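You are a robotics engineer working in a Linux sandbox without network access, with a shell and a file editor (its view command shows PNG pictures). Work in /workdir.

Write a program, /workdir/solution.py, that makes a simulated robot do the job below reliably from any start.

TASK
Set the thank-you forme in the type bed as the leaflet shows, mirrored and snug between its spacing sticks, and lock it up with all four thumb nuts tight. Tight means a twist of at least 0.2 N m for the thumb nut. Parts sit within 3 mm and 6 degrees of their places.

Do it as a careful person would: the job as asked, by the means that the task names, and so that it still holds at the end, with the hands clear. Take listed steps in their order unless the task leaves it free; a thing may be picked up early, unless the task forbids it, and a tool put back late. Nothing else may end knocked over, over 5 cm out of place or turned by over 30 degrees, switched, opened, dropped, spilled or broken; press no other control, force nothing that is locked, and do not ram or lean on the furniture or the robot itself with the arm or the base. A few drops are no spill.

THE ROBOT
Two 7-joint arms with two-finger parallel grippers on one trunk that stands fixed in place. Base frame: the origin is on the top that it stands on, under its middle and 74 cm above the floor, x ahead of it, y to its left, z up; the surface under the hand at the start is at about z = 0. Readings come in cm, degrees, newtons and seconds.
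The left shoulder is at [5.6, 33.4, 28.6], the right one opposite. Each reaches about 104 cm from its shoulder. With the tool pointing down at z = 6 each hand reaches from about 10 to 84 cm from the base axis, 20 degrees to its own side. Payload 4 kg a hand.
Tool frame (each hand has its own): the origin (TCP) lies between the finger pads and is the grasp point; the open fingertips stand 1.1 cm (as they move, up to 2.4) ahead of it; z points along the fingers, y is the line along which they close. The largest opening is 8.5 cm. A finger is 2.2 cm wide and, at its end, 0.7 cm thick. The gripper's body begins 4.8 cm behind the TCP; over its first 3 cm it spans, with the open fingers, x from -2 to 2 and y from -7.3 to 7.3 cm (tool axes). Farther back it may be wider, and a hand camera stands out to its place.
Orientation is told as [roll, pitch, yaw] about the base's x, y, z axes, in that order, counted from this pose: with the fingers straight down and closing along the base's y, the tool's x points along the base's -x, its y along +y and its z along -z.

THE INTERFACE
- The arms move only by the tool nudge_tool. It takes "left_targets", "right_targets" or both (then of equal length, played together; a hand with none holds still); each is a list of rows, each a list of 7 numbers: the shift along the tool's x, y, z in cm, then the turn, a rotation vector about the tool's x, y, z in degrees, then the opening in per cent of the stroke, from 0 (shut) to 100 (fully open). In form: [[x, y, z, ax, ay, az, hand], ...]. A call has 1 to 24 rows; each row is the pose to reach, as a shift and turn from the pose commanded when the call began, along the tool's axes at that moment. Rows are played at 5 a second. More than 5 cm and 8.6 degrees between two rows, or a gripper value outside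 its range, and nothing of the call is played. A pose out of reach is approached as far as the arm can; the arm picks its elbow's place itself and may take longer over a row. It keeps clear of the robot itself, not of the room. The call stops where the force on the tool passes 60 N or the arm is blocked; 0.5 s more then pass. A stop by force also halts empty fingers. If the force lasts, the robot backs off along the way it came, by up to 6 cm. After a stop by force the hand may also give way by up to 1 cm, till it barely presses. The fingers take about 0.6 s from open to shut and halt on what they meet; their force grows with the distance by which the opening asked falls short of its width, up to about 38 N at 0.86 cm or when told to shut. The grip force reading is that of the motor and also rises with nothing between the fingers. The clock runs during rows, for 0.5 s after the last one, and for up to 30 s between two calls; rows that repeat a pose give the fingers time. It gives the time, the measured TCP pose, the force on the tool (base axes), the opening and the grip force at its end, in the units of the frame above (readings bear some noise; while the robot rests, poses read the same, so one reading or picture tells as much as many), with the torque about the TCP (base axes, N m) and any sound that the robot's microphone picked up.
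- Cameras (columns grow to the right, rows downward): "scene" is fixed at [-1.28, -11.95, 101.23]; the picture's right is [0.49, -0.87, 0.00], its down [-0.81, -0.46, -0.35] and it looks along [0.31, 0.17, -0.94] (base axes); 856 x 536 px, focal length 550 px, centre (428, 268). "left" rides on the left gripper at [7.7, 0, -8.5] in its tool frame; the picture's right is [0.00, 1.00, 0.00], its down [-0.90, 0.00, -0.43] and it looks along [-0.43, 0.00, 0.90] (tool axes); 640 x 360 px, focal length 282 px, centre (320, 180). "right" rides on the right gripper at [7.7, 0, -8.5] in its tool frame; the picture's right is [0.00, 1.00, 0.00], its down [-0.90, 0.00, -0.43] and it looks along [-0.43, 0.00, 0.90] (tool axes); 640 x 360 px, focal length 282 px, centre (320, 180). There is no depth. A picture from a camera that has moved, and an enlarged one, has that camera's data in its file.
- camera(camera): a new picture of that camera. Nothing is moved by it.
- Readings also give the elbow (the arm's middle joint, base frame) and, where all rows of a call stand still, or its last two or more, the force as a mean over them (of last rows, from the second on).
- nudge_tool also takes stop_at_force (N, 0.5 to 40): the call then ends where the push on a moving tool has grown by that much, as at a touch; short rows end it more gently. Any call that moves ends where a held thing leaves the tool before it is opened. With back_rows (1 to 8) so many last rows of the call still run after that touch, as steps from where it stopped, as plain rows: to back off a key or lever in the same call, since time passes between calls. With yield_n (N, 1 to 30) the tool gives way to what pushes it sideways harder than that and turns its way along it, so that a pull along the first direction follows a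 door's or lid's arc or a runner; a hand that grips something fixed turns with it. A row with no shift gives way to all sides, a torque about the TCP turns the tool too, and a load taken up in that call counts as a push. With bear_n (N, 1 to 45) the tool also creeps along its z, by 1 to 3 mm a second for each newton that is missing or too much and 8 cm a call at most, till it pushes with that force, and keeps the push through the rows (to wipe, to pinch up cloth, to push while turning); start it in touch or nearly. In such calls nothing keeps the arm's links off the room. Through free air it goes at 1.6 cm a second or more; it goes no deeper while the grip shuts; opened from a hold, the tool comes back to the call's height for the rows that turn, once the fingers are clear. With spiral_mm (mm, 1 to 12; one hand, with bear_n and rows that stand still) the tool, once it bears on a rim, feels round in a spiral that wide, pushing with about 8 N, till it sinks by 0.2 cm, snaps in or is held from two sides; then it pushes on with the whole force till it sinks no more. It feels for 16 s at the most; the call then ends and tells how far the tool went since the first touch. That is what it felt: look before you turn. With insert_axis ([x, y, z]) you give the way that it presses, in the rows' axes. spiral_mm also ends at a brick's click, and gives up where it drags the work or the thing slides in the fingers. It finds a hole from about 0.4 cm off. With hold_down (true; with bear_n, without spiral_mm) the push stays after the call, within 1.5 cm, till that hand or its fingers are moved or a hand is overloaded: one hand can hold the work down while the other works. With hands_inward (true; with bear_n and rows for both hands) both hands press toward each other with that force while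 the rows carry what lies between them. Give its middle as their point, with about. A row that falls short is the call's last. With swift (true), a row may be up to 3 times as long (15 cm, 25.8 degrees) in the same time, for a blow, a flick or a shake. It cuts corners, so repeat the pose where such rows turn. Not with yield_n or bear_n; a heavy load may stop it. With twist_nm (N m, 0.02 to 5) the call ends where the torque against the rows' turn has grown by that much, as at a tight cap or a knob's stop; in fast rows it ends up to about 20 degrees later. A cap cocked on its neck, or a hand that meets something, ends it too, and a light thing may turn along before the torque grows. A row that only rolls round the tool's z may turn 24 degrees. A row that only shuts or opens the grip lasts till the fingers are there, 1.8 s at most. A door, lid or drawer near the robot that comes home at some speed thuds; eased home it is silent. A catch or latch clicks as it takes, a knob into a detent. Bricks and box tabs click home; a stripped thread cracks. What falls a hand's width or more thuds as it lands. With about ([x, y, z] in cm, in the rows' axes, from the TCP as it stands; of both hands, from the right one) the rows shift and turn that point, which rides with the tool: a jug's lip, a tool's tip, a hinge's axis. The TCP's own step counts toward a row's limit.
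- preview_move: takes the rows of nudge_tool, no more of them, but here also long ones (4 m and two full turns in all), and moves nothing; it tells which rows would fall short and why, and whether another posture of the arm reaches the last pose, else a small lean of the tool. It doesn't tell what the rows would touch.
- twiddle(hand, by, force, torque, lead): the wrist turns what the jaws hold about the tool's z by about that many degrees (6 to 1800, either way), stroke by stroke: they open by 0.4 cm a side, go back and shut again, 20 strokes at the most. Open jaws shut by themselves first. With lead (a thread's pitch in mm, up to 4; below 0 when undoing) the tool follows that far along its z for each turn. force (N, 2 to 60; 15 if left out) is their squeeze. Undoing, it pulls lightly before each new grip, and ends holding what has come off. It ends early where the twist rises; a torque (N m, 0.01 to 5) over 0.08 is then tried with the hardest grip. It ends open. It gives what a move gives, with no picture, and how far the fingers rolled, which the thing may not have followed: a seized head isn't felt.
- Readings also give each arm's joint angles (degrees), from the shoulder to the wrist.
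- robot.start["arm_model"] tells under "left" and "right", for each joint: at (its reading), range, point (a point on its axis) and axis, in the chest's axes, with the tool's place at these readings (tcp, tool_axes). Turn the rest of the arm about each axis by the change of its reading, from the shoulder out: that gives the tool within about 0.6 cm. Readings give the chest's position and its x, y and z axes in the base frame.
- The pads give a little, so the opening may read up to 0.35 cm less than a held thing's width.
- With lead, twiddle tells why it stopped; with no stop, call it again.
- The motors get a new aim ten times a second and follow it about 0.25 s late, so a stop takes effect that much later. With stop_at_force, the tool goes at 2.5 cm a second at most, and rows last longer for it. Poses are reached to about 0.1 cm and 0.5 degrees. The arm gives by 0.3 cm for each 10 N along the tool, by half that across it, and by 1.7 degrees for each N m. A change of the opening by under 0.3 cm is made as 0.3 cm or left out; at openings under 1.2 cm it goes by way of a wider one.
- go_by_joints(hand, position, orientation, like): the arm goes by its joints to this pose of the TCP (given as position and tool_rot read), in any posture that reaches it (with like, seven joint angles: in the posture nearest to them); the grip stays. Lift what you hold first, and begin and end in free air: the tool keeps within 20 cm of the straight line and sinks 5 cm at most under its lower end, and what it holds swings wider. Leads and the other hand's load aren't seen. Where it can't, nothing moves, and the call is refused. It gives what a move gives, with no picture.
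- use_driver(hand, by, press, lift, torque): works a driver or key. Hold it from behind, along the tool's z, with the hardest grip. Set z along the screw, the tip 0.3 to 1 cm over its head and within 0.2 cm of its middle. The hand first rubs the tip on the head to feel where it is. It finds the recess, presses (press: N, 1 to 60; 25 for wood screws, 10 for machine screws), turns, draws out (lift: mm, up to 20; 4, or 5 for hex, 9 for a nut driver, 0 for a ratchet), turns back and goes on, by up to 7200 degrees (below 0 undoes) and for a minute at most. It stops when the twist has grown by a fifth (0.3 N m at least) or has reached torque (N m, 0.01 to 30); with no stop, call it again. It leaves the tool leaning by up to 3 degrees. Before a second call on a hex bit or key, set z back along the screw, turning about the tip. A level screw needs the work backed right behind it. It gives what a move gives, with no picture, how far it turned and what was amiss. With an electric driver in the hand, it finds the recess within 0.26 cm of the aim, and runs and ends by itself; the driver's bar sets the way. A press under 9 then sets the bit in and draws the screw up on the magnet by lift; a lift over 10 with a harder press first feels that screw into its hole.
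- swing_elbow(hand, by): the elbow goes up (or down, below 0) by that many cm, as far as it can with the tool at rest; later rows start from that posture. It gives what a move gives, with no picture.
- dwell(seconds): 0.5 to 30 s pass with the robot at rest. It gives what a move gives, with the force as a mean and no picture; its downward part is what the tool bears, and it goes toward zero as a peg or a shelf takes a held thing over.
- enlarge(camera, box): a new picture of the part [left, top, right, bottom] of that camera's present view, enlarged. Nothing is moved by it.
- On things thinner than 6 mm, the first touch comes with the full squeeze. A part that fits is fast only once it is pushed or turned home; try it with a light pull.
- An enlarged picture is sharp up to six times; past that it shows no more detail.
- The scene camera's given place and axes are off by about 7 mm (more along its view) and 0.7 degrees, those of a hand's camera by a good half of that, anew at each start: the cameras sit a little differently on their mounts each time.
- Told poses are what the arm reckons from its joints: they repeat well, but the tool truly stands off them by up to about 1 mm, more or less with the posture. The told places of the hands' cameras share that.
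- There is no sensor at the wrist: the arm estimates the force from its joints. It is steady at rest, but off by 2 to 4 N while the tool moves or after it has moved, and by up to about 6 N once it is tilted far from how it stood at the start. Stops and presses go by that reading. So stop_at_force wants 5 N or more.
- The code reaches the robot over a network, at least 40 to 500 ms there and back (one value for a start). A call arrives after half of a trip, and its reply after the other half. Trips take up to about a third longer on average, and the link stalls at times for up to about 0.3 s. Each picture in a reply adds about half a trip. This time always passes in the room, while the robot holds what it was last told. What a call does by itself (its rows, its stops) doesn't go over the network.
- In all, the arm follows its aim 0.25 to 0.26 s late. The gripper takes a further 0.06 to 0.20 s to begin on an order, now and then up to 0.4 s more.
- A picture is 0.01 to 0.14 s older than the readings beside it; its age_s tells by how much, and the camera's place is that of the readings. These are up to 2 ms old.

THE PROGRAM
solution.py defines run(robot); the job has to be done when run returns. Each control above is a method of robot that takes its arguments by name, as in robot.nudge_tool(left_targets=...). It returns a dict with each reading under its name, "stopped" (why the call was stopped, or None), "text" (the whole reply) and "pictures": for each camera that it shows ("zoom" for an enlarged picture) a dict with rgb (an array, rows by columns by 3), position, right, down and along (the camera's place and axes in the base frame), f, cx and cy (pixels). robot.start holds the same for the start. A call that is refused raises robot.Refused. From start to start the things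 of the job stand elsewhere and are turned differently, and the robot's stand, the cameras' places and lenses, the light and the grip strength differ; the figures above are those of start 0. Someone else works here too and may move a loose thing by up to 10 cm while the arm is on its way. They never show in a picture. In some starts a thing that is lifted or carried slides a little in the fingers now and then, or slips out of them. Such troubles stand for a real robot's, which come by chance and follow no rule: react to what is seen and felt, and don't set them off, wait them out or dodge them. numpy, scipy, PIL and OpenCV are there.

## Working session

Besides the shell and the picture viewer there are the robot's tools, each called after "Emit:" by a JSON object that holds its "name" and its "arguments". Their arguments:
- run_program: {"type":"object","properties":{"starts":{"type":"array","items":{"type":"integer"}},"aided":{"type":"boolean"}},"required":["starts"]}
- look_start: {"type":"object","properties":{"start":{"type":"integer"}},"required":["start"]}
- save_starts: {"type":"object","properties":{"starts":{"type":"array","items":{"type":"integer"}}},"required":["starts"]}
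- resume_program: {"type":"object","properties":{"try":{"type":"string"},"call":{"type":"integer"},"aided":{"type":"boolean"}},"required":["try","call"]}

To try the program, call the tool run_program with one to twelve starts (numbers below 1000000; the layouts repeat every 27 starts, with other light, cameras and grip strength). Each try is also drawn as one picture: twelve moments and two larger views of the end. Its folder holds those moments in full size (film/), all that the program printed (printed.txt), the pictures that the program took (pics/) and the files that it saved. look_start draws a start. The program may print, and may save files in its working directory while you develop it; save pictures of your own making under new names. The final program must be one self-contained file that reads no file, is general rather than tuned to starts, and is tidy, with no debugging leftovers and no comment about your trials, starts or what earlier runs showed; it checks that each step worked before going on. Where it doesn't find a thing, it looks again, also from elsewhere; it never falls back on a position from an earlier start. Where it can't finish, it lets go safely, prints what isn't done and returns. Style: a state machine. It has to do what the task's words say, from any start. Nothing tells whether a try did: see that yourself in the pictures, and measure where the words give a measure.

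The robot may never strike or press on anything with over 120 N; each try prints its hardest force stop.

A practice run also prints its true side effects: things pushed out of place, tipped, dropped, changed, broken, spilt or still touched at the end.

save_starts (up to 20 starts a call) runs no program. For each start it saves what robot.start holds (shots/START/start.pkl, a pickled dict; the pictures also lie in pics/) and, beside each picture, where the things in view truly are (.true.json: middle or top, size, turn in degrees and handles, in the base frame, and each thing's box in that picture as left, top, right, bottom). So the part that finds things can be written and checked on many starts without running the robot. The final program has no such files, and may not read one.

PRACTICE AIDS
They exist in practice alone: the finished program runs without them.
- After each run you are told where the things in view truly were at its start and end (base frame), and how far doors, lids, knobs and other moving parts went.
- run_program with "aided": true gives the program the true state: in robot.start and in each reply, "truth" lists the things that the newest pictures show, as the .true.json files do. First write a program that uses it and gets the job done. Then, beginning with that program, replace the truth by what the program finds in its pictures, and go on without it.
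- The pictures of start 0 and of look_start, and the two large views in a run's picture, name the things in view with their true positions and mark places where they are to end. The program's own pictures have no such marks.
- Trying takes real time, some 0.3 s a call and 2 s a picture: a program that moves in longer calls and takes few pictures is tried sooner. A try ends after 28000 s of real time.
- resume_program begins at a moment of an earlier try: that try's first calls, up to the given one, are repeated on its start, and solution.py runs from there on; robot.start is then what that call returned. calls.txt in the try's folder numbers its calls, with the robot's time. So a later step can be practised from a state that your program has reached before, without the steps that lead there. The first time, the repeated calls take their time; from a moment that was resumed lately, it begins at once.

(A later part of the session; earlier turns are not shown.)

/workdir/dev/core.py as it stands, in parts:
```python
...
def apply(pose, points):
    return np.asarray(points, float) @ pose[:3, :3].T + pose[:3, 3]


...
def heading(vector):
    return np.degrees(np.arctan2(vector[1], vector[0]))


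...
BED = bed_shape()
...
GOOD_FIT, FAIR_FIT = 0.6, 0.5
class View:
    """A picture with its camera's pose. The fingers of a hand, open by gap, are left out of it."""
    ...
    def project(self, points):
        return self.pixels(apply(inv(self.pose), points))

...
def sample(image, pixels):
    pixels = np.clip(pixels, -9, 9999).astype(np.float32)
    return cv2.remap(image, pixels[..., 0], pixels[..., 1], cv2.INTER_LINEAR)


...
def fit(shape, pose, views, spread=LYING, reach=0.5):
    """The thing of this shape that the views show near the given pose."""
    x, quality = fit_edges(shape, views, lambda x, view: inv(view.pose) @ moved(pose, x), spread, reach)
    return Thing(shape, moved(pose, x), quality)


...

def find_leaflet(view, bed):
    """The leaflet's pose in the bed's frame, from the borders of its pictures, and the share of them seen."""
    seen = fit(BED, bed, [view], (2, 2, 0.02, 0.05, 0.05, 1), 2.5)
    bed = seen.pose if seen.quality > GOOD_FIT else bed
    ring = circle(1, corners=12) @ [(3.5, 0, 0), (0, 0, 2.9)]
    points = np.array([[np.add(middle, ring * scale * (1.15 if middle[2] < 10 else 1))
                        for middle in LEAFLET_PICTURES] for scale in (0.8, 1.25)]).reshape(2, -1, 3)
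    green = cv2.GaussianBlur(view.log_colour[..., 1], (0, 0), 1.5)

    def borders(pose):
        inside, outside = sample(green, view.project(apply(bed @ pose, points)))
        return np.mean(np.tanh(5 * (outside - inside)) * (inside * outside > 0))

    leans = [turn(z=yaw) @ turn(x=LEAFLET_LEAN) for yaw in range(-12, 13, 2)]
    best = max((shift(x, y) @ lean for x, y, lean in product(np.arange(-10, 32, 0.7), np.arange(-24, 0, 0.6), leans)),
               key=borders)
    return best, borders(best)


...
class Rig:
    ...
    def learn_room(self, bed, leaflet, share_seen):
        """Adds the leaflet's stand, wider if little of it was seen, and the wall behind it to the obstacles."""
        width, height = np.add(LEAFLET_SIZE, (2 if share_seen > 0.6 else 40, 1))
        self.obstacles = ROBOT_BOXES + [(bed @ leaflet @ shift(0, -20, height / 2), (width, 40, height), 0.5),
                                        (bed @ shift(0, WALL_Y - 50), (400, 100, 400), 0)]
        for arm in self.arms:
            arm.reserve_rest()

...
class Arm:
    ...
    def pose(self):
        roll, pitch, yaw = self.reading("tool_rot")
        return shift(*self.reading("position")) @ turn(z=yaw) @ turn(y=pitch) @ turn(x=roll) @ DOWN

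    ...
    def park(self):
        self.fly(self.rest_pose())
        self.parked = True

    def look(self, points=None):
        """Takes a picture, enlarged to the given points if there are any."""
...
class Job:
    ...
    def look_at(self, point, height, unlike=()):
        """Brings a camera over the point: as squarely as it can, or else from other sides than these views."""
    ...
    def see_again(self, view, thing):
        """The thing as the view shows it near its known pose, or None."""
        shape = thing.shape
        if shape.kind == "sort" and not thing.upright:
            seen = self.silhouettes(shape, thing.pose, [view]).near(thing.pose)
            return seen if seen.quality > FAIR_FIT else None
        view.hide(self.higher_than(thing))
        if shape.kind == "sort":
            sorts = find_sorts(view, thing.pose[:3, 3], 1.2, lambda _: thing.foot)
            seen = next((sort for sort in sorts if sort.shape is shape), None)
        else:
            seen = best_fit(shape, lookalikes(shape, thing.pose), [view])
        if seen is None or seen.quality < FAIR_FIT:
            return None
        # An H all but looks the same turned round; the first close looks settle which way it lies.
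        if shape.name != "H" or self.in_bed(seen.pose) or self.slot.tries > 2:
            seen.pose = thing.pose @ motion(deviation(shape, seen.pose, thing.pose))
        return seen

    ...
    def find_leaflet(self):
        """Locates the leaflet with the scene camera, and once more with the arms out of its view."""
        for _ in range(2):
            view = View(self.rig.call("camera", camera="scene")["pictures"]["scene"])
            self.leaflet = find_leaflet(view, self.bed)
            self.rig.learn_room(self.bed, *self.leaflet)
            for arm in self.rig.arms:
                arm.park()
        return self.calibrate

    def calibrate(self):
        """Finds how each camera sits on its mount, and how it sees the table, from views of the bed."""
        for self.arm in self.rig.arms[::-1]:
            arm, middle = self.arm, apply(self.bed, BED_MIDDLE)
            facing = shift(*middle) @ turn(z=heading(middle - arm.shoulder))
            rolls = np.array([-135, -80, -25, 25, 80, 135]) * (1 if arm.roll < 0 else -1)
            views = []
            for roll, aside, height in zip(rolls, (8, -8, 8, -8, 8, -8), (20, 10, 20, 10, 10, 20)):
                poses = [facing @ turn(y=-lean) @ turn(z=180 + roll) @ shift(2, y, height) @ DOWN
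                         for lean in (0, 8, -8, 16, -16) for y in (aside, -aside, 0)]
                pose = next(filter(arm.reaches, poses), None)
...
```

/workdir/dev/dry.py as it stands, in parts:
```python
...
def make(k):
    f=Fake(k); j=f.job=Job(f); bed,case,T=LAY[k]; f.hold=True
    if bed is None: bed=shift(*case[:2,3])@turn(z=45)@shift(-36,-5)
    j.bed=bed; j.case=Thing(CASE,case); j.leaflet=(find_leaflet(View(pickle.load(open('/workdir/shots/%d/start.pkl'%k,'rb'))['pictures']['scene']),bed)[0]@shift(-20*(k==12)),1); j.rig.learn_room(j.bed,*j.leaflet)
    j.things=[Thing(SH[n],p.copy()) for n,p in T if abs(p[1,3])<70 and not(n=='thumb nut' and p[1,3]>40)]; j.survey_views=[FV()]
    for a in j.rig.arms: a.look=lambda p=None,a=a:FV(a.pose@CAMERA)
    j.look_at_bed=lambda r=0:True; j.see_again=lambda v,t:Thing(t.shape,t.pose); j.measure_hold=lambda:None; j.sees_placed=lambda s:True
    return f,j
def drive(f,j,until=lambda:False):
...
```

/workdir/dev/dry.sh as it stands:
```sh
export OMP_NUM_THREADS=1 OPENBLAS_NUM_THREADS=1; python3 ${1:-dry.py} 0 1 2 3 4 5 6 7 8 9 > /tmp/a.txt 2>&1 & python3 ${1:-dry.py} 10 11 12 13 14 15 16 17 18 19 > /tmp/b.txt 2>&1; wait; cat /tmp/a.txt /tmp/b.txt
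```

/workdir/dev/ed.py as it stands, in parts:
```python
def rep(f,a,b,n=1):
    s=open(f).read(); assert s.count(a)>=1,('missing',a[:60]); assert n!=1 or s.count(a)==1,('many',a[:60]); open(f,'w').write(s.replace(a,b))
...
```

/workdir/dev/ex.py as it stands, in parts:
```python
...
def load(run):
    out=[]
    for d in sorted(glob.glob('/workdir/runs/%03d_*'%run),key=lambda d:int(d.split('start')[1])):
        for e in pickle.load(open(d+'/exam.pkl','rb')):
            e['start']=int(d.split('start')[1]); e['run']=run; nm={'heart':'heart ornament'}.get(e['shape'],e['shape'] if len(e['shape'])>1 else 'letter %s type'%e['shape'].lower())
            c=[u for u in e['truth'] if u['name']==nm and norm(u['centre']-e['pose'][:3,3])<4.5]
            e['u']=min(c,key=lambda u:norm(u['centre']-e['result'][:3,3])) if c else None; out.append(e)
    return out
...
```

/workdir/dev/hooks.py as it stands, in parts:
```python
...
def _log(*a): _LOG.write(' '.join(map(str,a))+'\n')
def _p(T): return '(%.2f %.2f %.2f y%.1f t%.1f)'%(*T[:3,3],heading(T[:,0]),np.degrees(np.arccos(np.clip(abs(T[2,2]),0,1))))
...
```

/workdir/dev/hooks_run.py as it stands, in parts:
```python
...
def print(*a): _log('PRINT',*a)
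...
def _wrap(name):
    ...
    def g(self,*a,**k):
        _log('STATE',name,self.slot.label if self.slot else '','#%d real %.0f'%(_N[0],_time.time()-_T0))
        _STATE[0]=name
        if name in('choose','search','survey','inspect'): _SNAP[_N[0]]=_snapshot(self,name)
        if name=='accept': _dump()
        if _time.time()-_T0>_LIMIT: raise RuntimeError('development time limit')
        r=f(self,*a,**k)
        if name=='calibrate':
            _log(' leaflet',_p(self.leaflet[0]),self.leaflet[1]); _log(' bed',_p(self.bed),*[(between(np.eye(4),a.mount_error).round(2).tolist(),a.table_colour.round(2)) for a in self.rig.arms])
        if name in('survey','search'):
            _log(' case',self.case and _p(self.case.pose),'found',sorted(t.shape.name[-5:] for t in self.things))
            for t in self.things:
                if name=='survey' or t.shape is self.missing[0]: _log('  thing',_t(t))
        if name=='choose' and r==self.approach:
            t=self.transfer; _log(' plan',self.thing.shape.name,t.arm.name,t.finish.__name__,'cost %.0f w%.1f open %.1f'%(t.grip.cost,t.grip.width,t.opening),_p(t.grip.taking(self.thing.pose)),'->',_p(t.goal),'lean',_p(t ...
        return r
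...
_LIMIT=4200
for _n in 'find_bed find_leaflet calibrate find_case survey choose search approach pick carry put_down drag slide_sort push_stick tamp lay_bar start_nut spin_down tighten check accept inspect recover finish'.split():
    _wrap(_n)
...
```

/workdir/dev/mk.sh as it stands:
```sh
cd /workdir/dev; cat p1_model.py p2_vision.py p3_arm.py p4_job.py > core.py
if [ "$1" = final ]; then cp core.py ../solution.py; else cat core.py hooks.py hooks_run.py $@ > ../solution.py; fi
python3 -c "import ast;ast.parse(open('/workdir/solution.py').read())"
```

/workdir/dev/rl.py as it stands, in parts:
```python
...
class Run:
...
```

View /workdir/v/a.png

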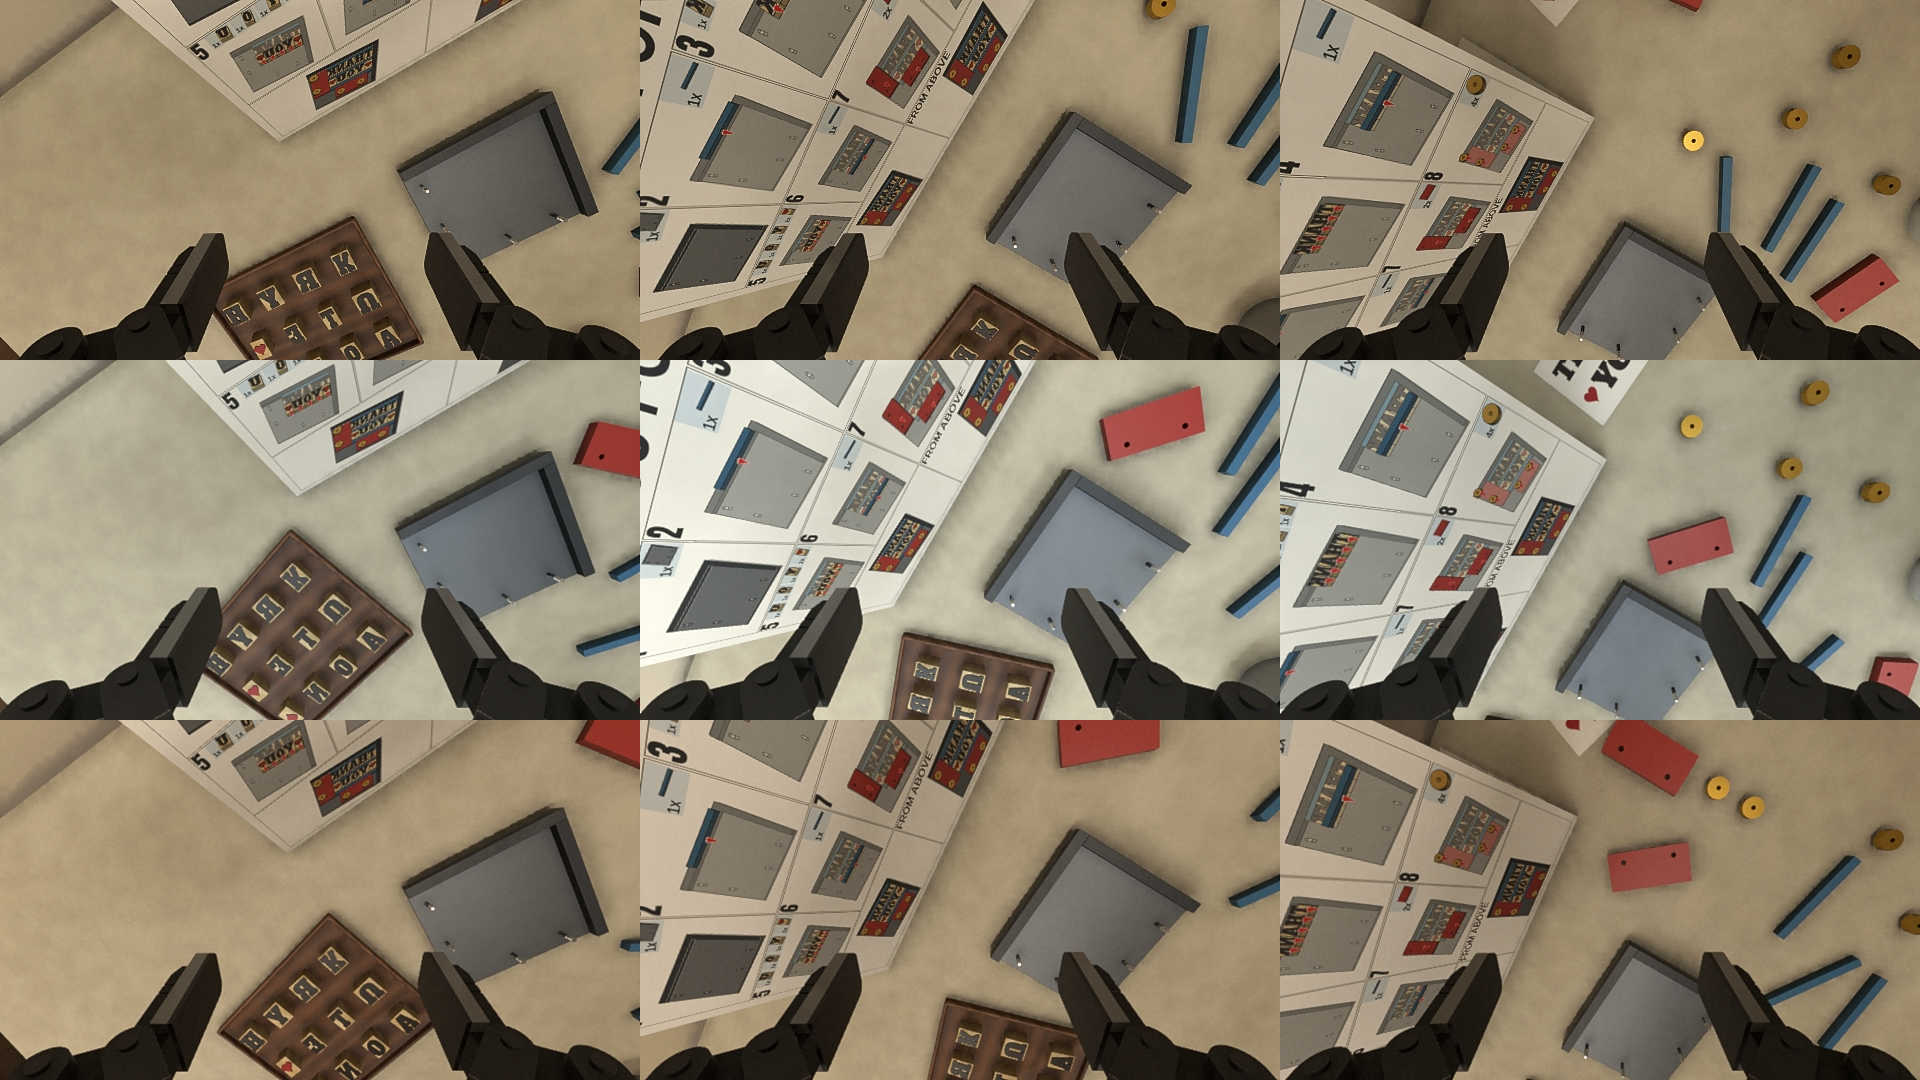

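```bash
cd /workdir/dev; cat ed.py; cat > e8.py <<'EOF'
from ed import *
rep(V,'''def find_leaflet(view, bed):''','''def find_leaflet(views, bed):''')
rep(V,'''    seen = fit(BED, bed, [view], (2, 2, 0.02, 0.05, 0.05, 1), 2.5)''','''    seen = fit(BED, bed, views, (2, 2, 0.02, 0.05, 0.05, 1), 2.5)''')
rep(V,'''    green = cv2.GaussianBlur(view.log_colour[..., 1], (0, 0), 1.5)

    def borders(pose):
        inside, outside = sample(green, view.project(apply(bed @ pose, points)))
        return np.mean(np.tanh(5 * (outside - inside)) * (inside * outside > 0))
''','''    greens = [cv2.GaussianBlur(view.log_colour[..., 1], (0, 0), 1.5) * view.clear for view in views]

    def borders(pose):
        inside, outside = np.stack([sample(green, view.project(apply(bed @ pose, points)))
                                    for view, green in zip(views, greens)], axis=1)
        shown = inside * outside > 0
        return np.mean((np.tanh(5 * (outside - inside)) * shown).sum(0) / np.maximum(shown.sum(0), 1))
''')
EOF
python3 e8.py; sh mk.sh; cat > l2.py <<'EOF'
from rl import *
import time
for s in (4,35,46):
    r=Run(23,s); ns=[int(l.split()[1]) for l in open(r.dir+'/log.txt') if l.startswith(' leafview') and 'none' not in l]
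    vs=[r.view(n) for n in ns]; bed=r.m[ns[0]]['bed']
    for sub in ([0,1,2],[1,2],[0,1],[0,2],[1],[2]):
        t=time.time(); p,q=find_leaflet([vs[i] for i in sub],bed); print(s,sub,p[:2,3].round(1),round(heading(p[:,0])),round(float(q),2),'%.1fs'%(time.time()-t))
EOF
python3 l2.py
```

```text
def rep(f,a,b,n=1):
    s=open(f).read(); assert s.count(a)>=1,('missing',a[:60]); assert n!=1 or s.count(a)==1,('many',a[:60]); open(f,'w').write(s.replace(a,b))
def between(f,a,b,new):
    s=open(f).read(); i=s.index(a); j=s.index(b,i+1) if b else len(s); open(f,'w').write(s[:i]+new+s[j:])
M,V,A,J='p1_model.py','p2_vision.py','p3_arm.py','p4_job.py'
4 [0, 1, 2] [  9.6 -12.6] 0 0.9 3.4s
4 [1, 2] [  9.6 -12.6] 0 0.88 2.4s
4 [0, 1] [  9.6 -12.6] 0 0.67 2.4s
4 [0, 2] [  9.6 -12.6] 0 0.71 2.4s
4 [1] [  9.6 -12.6] 0 0.66 1.5s
4 [2] [  9.6 -12.6] 0 0.48 1.5s
35 [0, 1, 2] [  6.8 -11.4] 0 0.87 3.5s
35 [1, 2] [  6.8 -11.4] 0 0.84 2.5s
35 [0, 1] [  6.8 -11.4] 0 0.6 2.4s
35 [0, 2] [  6.8 -11.4] 0 0.67 2.4s
35 [1] [  6.8 -11.4] 0 0.57 1.5s
35 [2] [  7.5 -12. ] -2 0.47 1.4s
46 [0, 1, 2] [  8.9 -14.4] 4 0.92 3.4s
46 [1, 2] [  8.9 -14.4] 4 0.9 2.4s
46 [0, 1] [  8.9 -14.4] 4 0.66 2.4s
46 [0, 2] [  8.9 -14.4] 4 0.67 2.4s
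46 [1] [  8.9 -14.4] 4 0.65 1.5s
46 [2] [  8.9 -14.4] 4 0.51 1.5s
```

```bash
cd /workdir/dev; cat > e9.py <<'EOF'
from ed import *
rep(J,'''            self.leaflet = find_leaflet(view, self.bed)''','''            self.leaflet = find_leaflet([view], self.bed)''')
rep(J,'''        self.rig.learn_room(self.bed, *self.leaflet)
        return self.find_case
''','''        self.rig.learn_room(self.bed, *self.leaflet)
        return self.find_case if self.leaflet[1] > 0.8 else self.study_leaflet

    def study_leaflet(self):
        """Locates the leaflet with the hand cameras, when much of it is hidden from the scene camera."""
        views = []
        for x in (25, 8, -9):
            with suppress(Trouble):
                self.look_at(apply(self.bed, (x, -8, 4)), 34)
                views.append(self.arm.look())
        if views:
            self.leaflet = max(self.leaflet, find_leaflet(views, self.bed), key=lambda found: found[1])
            self.rig.learn_room(self.bed, *self.leaflet)
        return self.find_case
''')
rep(A,'(2 if share_seen > 0.6 else 40, 1)','(2 if share_seen > GOOD_FIT else 50, 1)')
rep(J,'self.slot.tries > 2:','self.slot.tries > 4:')
rep('hooks_run.py','calibrate find_case','calibrate study_leaflet find_case')
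rep('hooks_run.py',"        if name=='calibrate':","        if name=='study_leaflet': _log(' leaflet',_p(self.leaflet[0]),self.leaflet[1])\n        if name=='calibrate':")
rep('dry.py',"find_leaflet(View(pickle.load(open('/workdir/shots/%d/start.pkl'%k,'rb'))['pictures']['scene']),bed)","find_leaflet([View(pickle.load(open('/workdir/shots/%d/start.pkl'%k,'rb'))['pictures']['scene'])],bed)")
EOF
python3 e9.py; cat sm.py; grep -n "seen H\|examined ('H\|STATE choose H\|INJECTED H\|plan H" ../runs/021_start11/log.txt | cut -c1-170
```

```text
import sys,re,glob
run=sys.argv[1]; starts=sys.argv[2:] or sorted((d.split('start')[1] for d in glob.glob('/workdir/runs/%03d_*'%int(run))),key=int)
AB=dict(choose='',approach='a',pick='p',carry='c',put_down='d',slide_sort='s',push_stick='u',check='k',accept='',search='S',recover='R',inspect='I',tamp='T',lay_bar='b',start_nut='n',spin_down='w',tighten='t',drag='D',finish='F',find_bed='f',find_leaflet='',find_case='',calibrate='C',survey='V')
for s in starts:
    out=[]; cur=None; tr={}
    for l in open('/workdir/runs/%03d_start%s/log.txt'%(int(run),s)):
        if l.startswith('STATE'):
            m=re.match(r'STATE (\w+) (.*)#(\d+)',l); lab=m[2].strip().replace('spacing ','').replace(' in line ','').replace('thumb ','').replace(' lock bar','').replace(' ','')
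            if lab!=cur: cur=lab; out.append([lab,m[3],''])
            out[-1][2]+=AB.get(m[1],'?')
        elif l.startswith('INJECTED'): out[-1][2]+='*'
        elif l.startswith('PRINT') and 'injected' not in l:
            out[-1][2]+='!'; k=re.sub(r'stopped in row \d+ \(\w+ hand\): |; the commanded.*','',l[6:].strip())[:70]; tr[k]=tr.get(k,0)+1
        elif l.startswith(('Traceback','END')) or 'Error' in l: tr[l.strip()[:60]]=1
    print(s,' '.join('%s#%s:%s'%(a,n,q if len(q)<46 else q[:38]+'..'+q[-6:]) for a,n,q in out if q not in('apcduk','apcdapsk','apcbk','apcnktk','apcnkt','apcnkwtk','apcnkw','fCV','Iapcbk')),'\n    ',tr)
266:STATE choose H in line 1 #160 real 314
267: plan H left put_down cost 0 w3.4 open 4.8 (65.70 42.03 3.57 y26.5 t0.0) -> (40.68 9.33 2.13 y45.0 t0.0) lean  t0.0)
272: seen H (65.69 41.99 1.68 y-153.5 t0.0) q0.85 ~h type d(-0.01 -0.01 -0.02) y1 tilt0
286:INJECTED H in line 1 u0.06 tumble False bed [43.   8.8]
323: examined ('H (64.08 38.92 2.13 y-11.1 t23.4) q0.90 ~h type d(-0.02 0.02 0.03) y180 tilt24', array([ 0.4 , -0.  ,  0.92]))
326:STATE choose H in line 1 #201 real 373
327: plan H left put_down cost 0 w3.4 open 4.8 (64.30 38.89 4.07 y-11.2 t1.6) -> (40.68 9.33 2.13 y45.0 t0.0) lean t25.0)
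333: seen H (64.12 38.86 2.13 y-10.8 t23.4) q0.93 ~h type d(0.02 -0.04 0.03) y-180 tilt24
355:STATE choose H in line 1 #214 real 404
356: plan H left slide_sort cost 0 w3.4 open 4.8 (40.81 9.44 4.82 y45.0 t0.0) -> (41.59 7.95 2.12 y45.0 t0.0) lean  t0.0)
363: seen H (40.63 9.22 2.15 y45.4 t0.0) q0.81 ~h type d(0.03 -0.08 -0.05) y-180 tilt0
```

```bash
cd /workdir/dev; sed -i "s/find_leaflet='',/find_leaflet='',study_leaflet='L',/" sm.py; sh mk.sh; sh dry.sh | cut -c1-200
```

```text
0 [6, 6] rows 3452 minc 1.9@2509 up 0.22@39 t17 park [16.0, -60.0] N:r5 art:r15
1 [6, 6] rows 3202 minc 0.8@2318 up 0.24@27 t21 park [35.0, -33.0] survey [-7. -1.] no camera ca ick:r0(0.6) bar:r13>10 nut:r25>25 nut:r20>20
2 [6, 6] rows 3467 minc 0.7@2509 up 0.17@2 t20 park [35.0, -33.0] bar:r21>20 nut:r20>20
3 [6, 6] rows 3414 minc 0.7@2068 up 0.21@256 t21 park [35.0, -28.0] ick:r5 bar:l25>25 nut:l30>30 nut:l10>10 nut:l15>15
4 [6, 6] rows 3694 minc 0.6@1072 up 0.18@10 t17 park [16.0, -60.0] N:r10 art:l5 art:l25 bar:r20>20 nut:r35>35
5 [6, 6] rows 3396 minc 0.4@491 up 0.22@327 t22 park [35.0, -33.0] bar:l10>10 nut:r5>5
6 [6, 6] rows 3358 minc 1.6@2431 up 0.23@310 t20 park [33.0, -43.0] bar:r0>0 nut:r10>10
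7 [6, 6] rows 3310 minc 1.6@1297 up 0.11@2 t22 park [35.0, -33.0] ick:r5 H:l15 ick:r10 Y:l5 art:l5 ick:r10 nut:r5>5
8 [6, 6] rows 3712 minc 0.6@2733 up 0.16@8 t18 park [16.0, -60.0] art:r5 bar:l30>30 DRAG[  9. -15.] bar:l15>15 nut:l5>5
9 [6, 6] rows 2986 minc 1.8@125 up 0.16@4 t13 park [33.0, -43.0] H:l15 art:l5 Y:l5 ick:l5
10 [6, 6] rows 3132 minc 0.6@2164 up 0.25@324 t15 park [33.0, -43.0] H:l5 art:l5 art:l5 ick:r20 nut:l20>20
11 [6, 6] rows 3050 minc 0.6@2343 up 0.20@333 t16 park [33.0, -43.0] bar:l13>10 nut:l15>15
12 [6, 6] rows 3378 minc -1.3@3159 up 0.15@211 t20 park [31.0, -18.0] survey [-6.  8.] no camera ca ick:r5 bar:r10>10 nut:l15>15 nut:r10>10 nut:r15>15
13 [6, 6] rows 3392 minc 0.7@2109 up 0.21@39 t15 park [16.0, -60.0] art:r5 art:r10 ick:r30 nut:r25>25
14 [6, 6] rows 2975 minc 0.9@2651 up 0.18@284 t13 park [35.0, -33.0] ick:l30
15 [6, 6] rows 3170 minc 0.7@1177 up 0.16@156 t22 park [33.0, -23.0] survey [-9. 10.] no camera ca ick:r15 bar:l15>15 nut:r15>15
16 [6, 6] rows 3200 minc 0.7@2828 up 0.15@3 t19 park [16.0, -60.0] N:l5
17 [6, 6] rows 3627 minc 1.0@3170 up 0.22@14 t21 park [16.0, -60.0] N:r10 ick:r15 nut:l5>5 nut:r35>35
18 [6, 6] rows 3350 minc 1.6@2911 up 0.19@34 t18 park [16.0, -60.0] T:r5 nut:l10>10
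19 [6, 6] rows 3248 minc 0.7@3079 up 0.23@16 t14 park [16.0, -60.0] T:r5 N:r5 K:r5 art:r15
```

```bash
cd /workdir/dev; cat > l3.py <<'EOF'
from dry import *
f,j=make(12)
for a in j.rig.arms: a.park()
nt=f.nudge_tool
import traceback
def n2(**a):
    m=f.minc; r=nt(**a)
    if f.minc<m and f.minc<0.3:
        arm=j.rig.arms['right_targets' in a]
        print(f.minc,[x.name for x in traceback.extract_stack()[-7:-1]],j.slot.label,arm.name,arm.pose[:3,3].round(1))
    return r
f.nudge_tool=n2
print(drive(f,j), j.bed[:2,3], heading(j.bed[:,0]), j.leaflet[0][:2,3])
EOF
python3 l3.py
```

```text
-1.3412074780241525 ['<module>', 'drive', 'carry', 'line', 'play', 'call'] thumb nut 4 right [ 32.8 -14.3   2.8]
['ick:r5', 'bar:r10>10', 'nut:l15>15', 'nut:r10>10', 'nut:r15>15'] [38.08281402 15.99334029] 45.0 [-13.70536137 -20.61653798]
```

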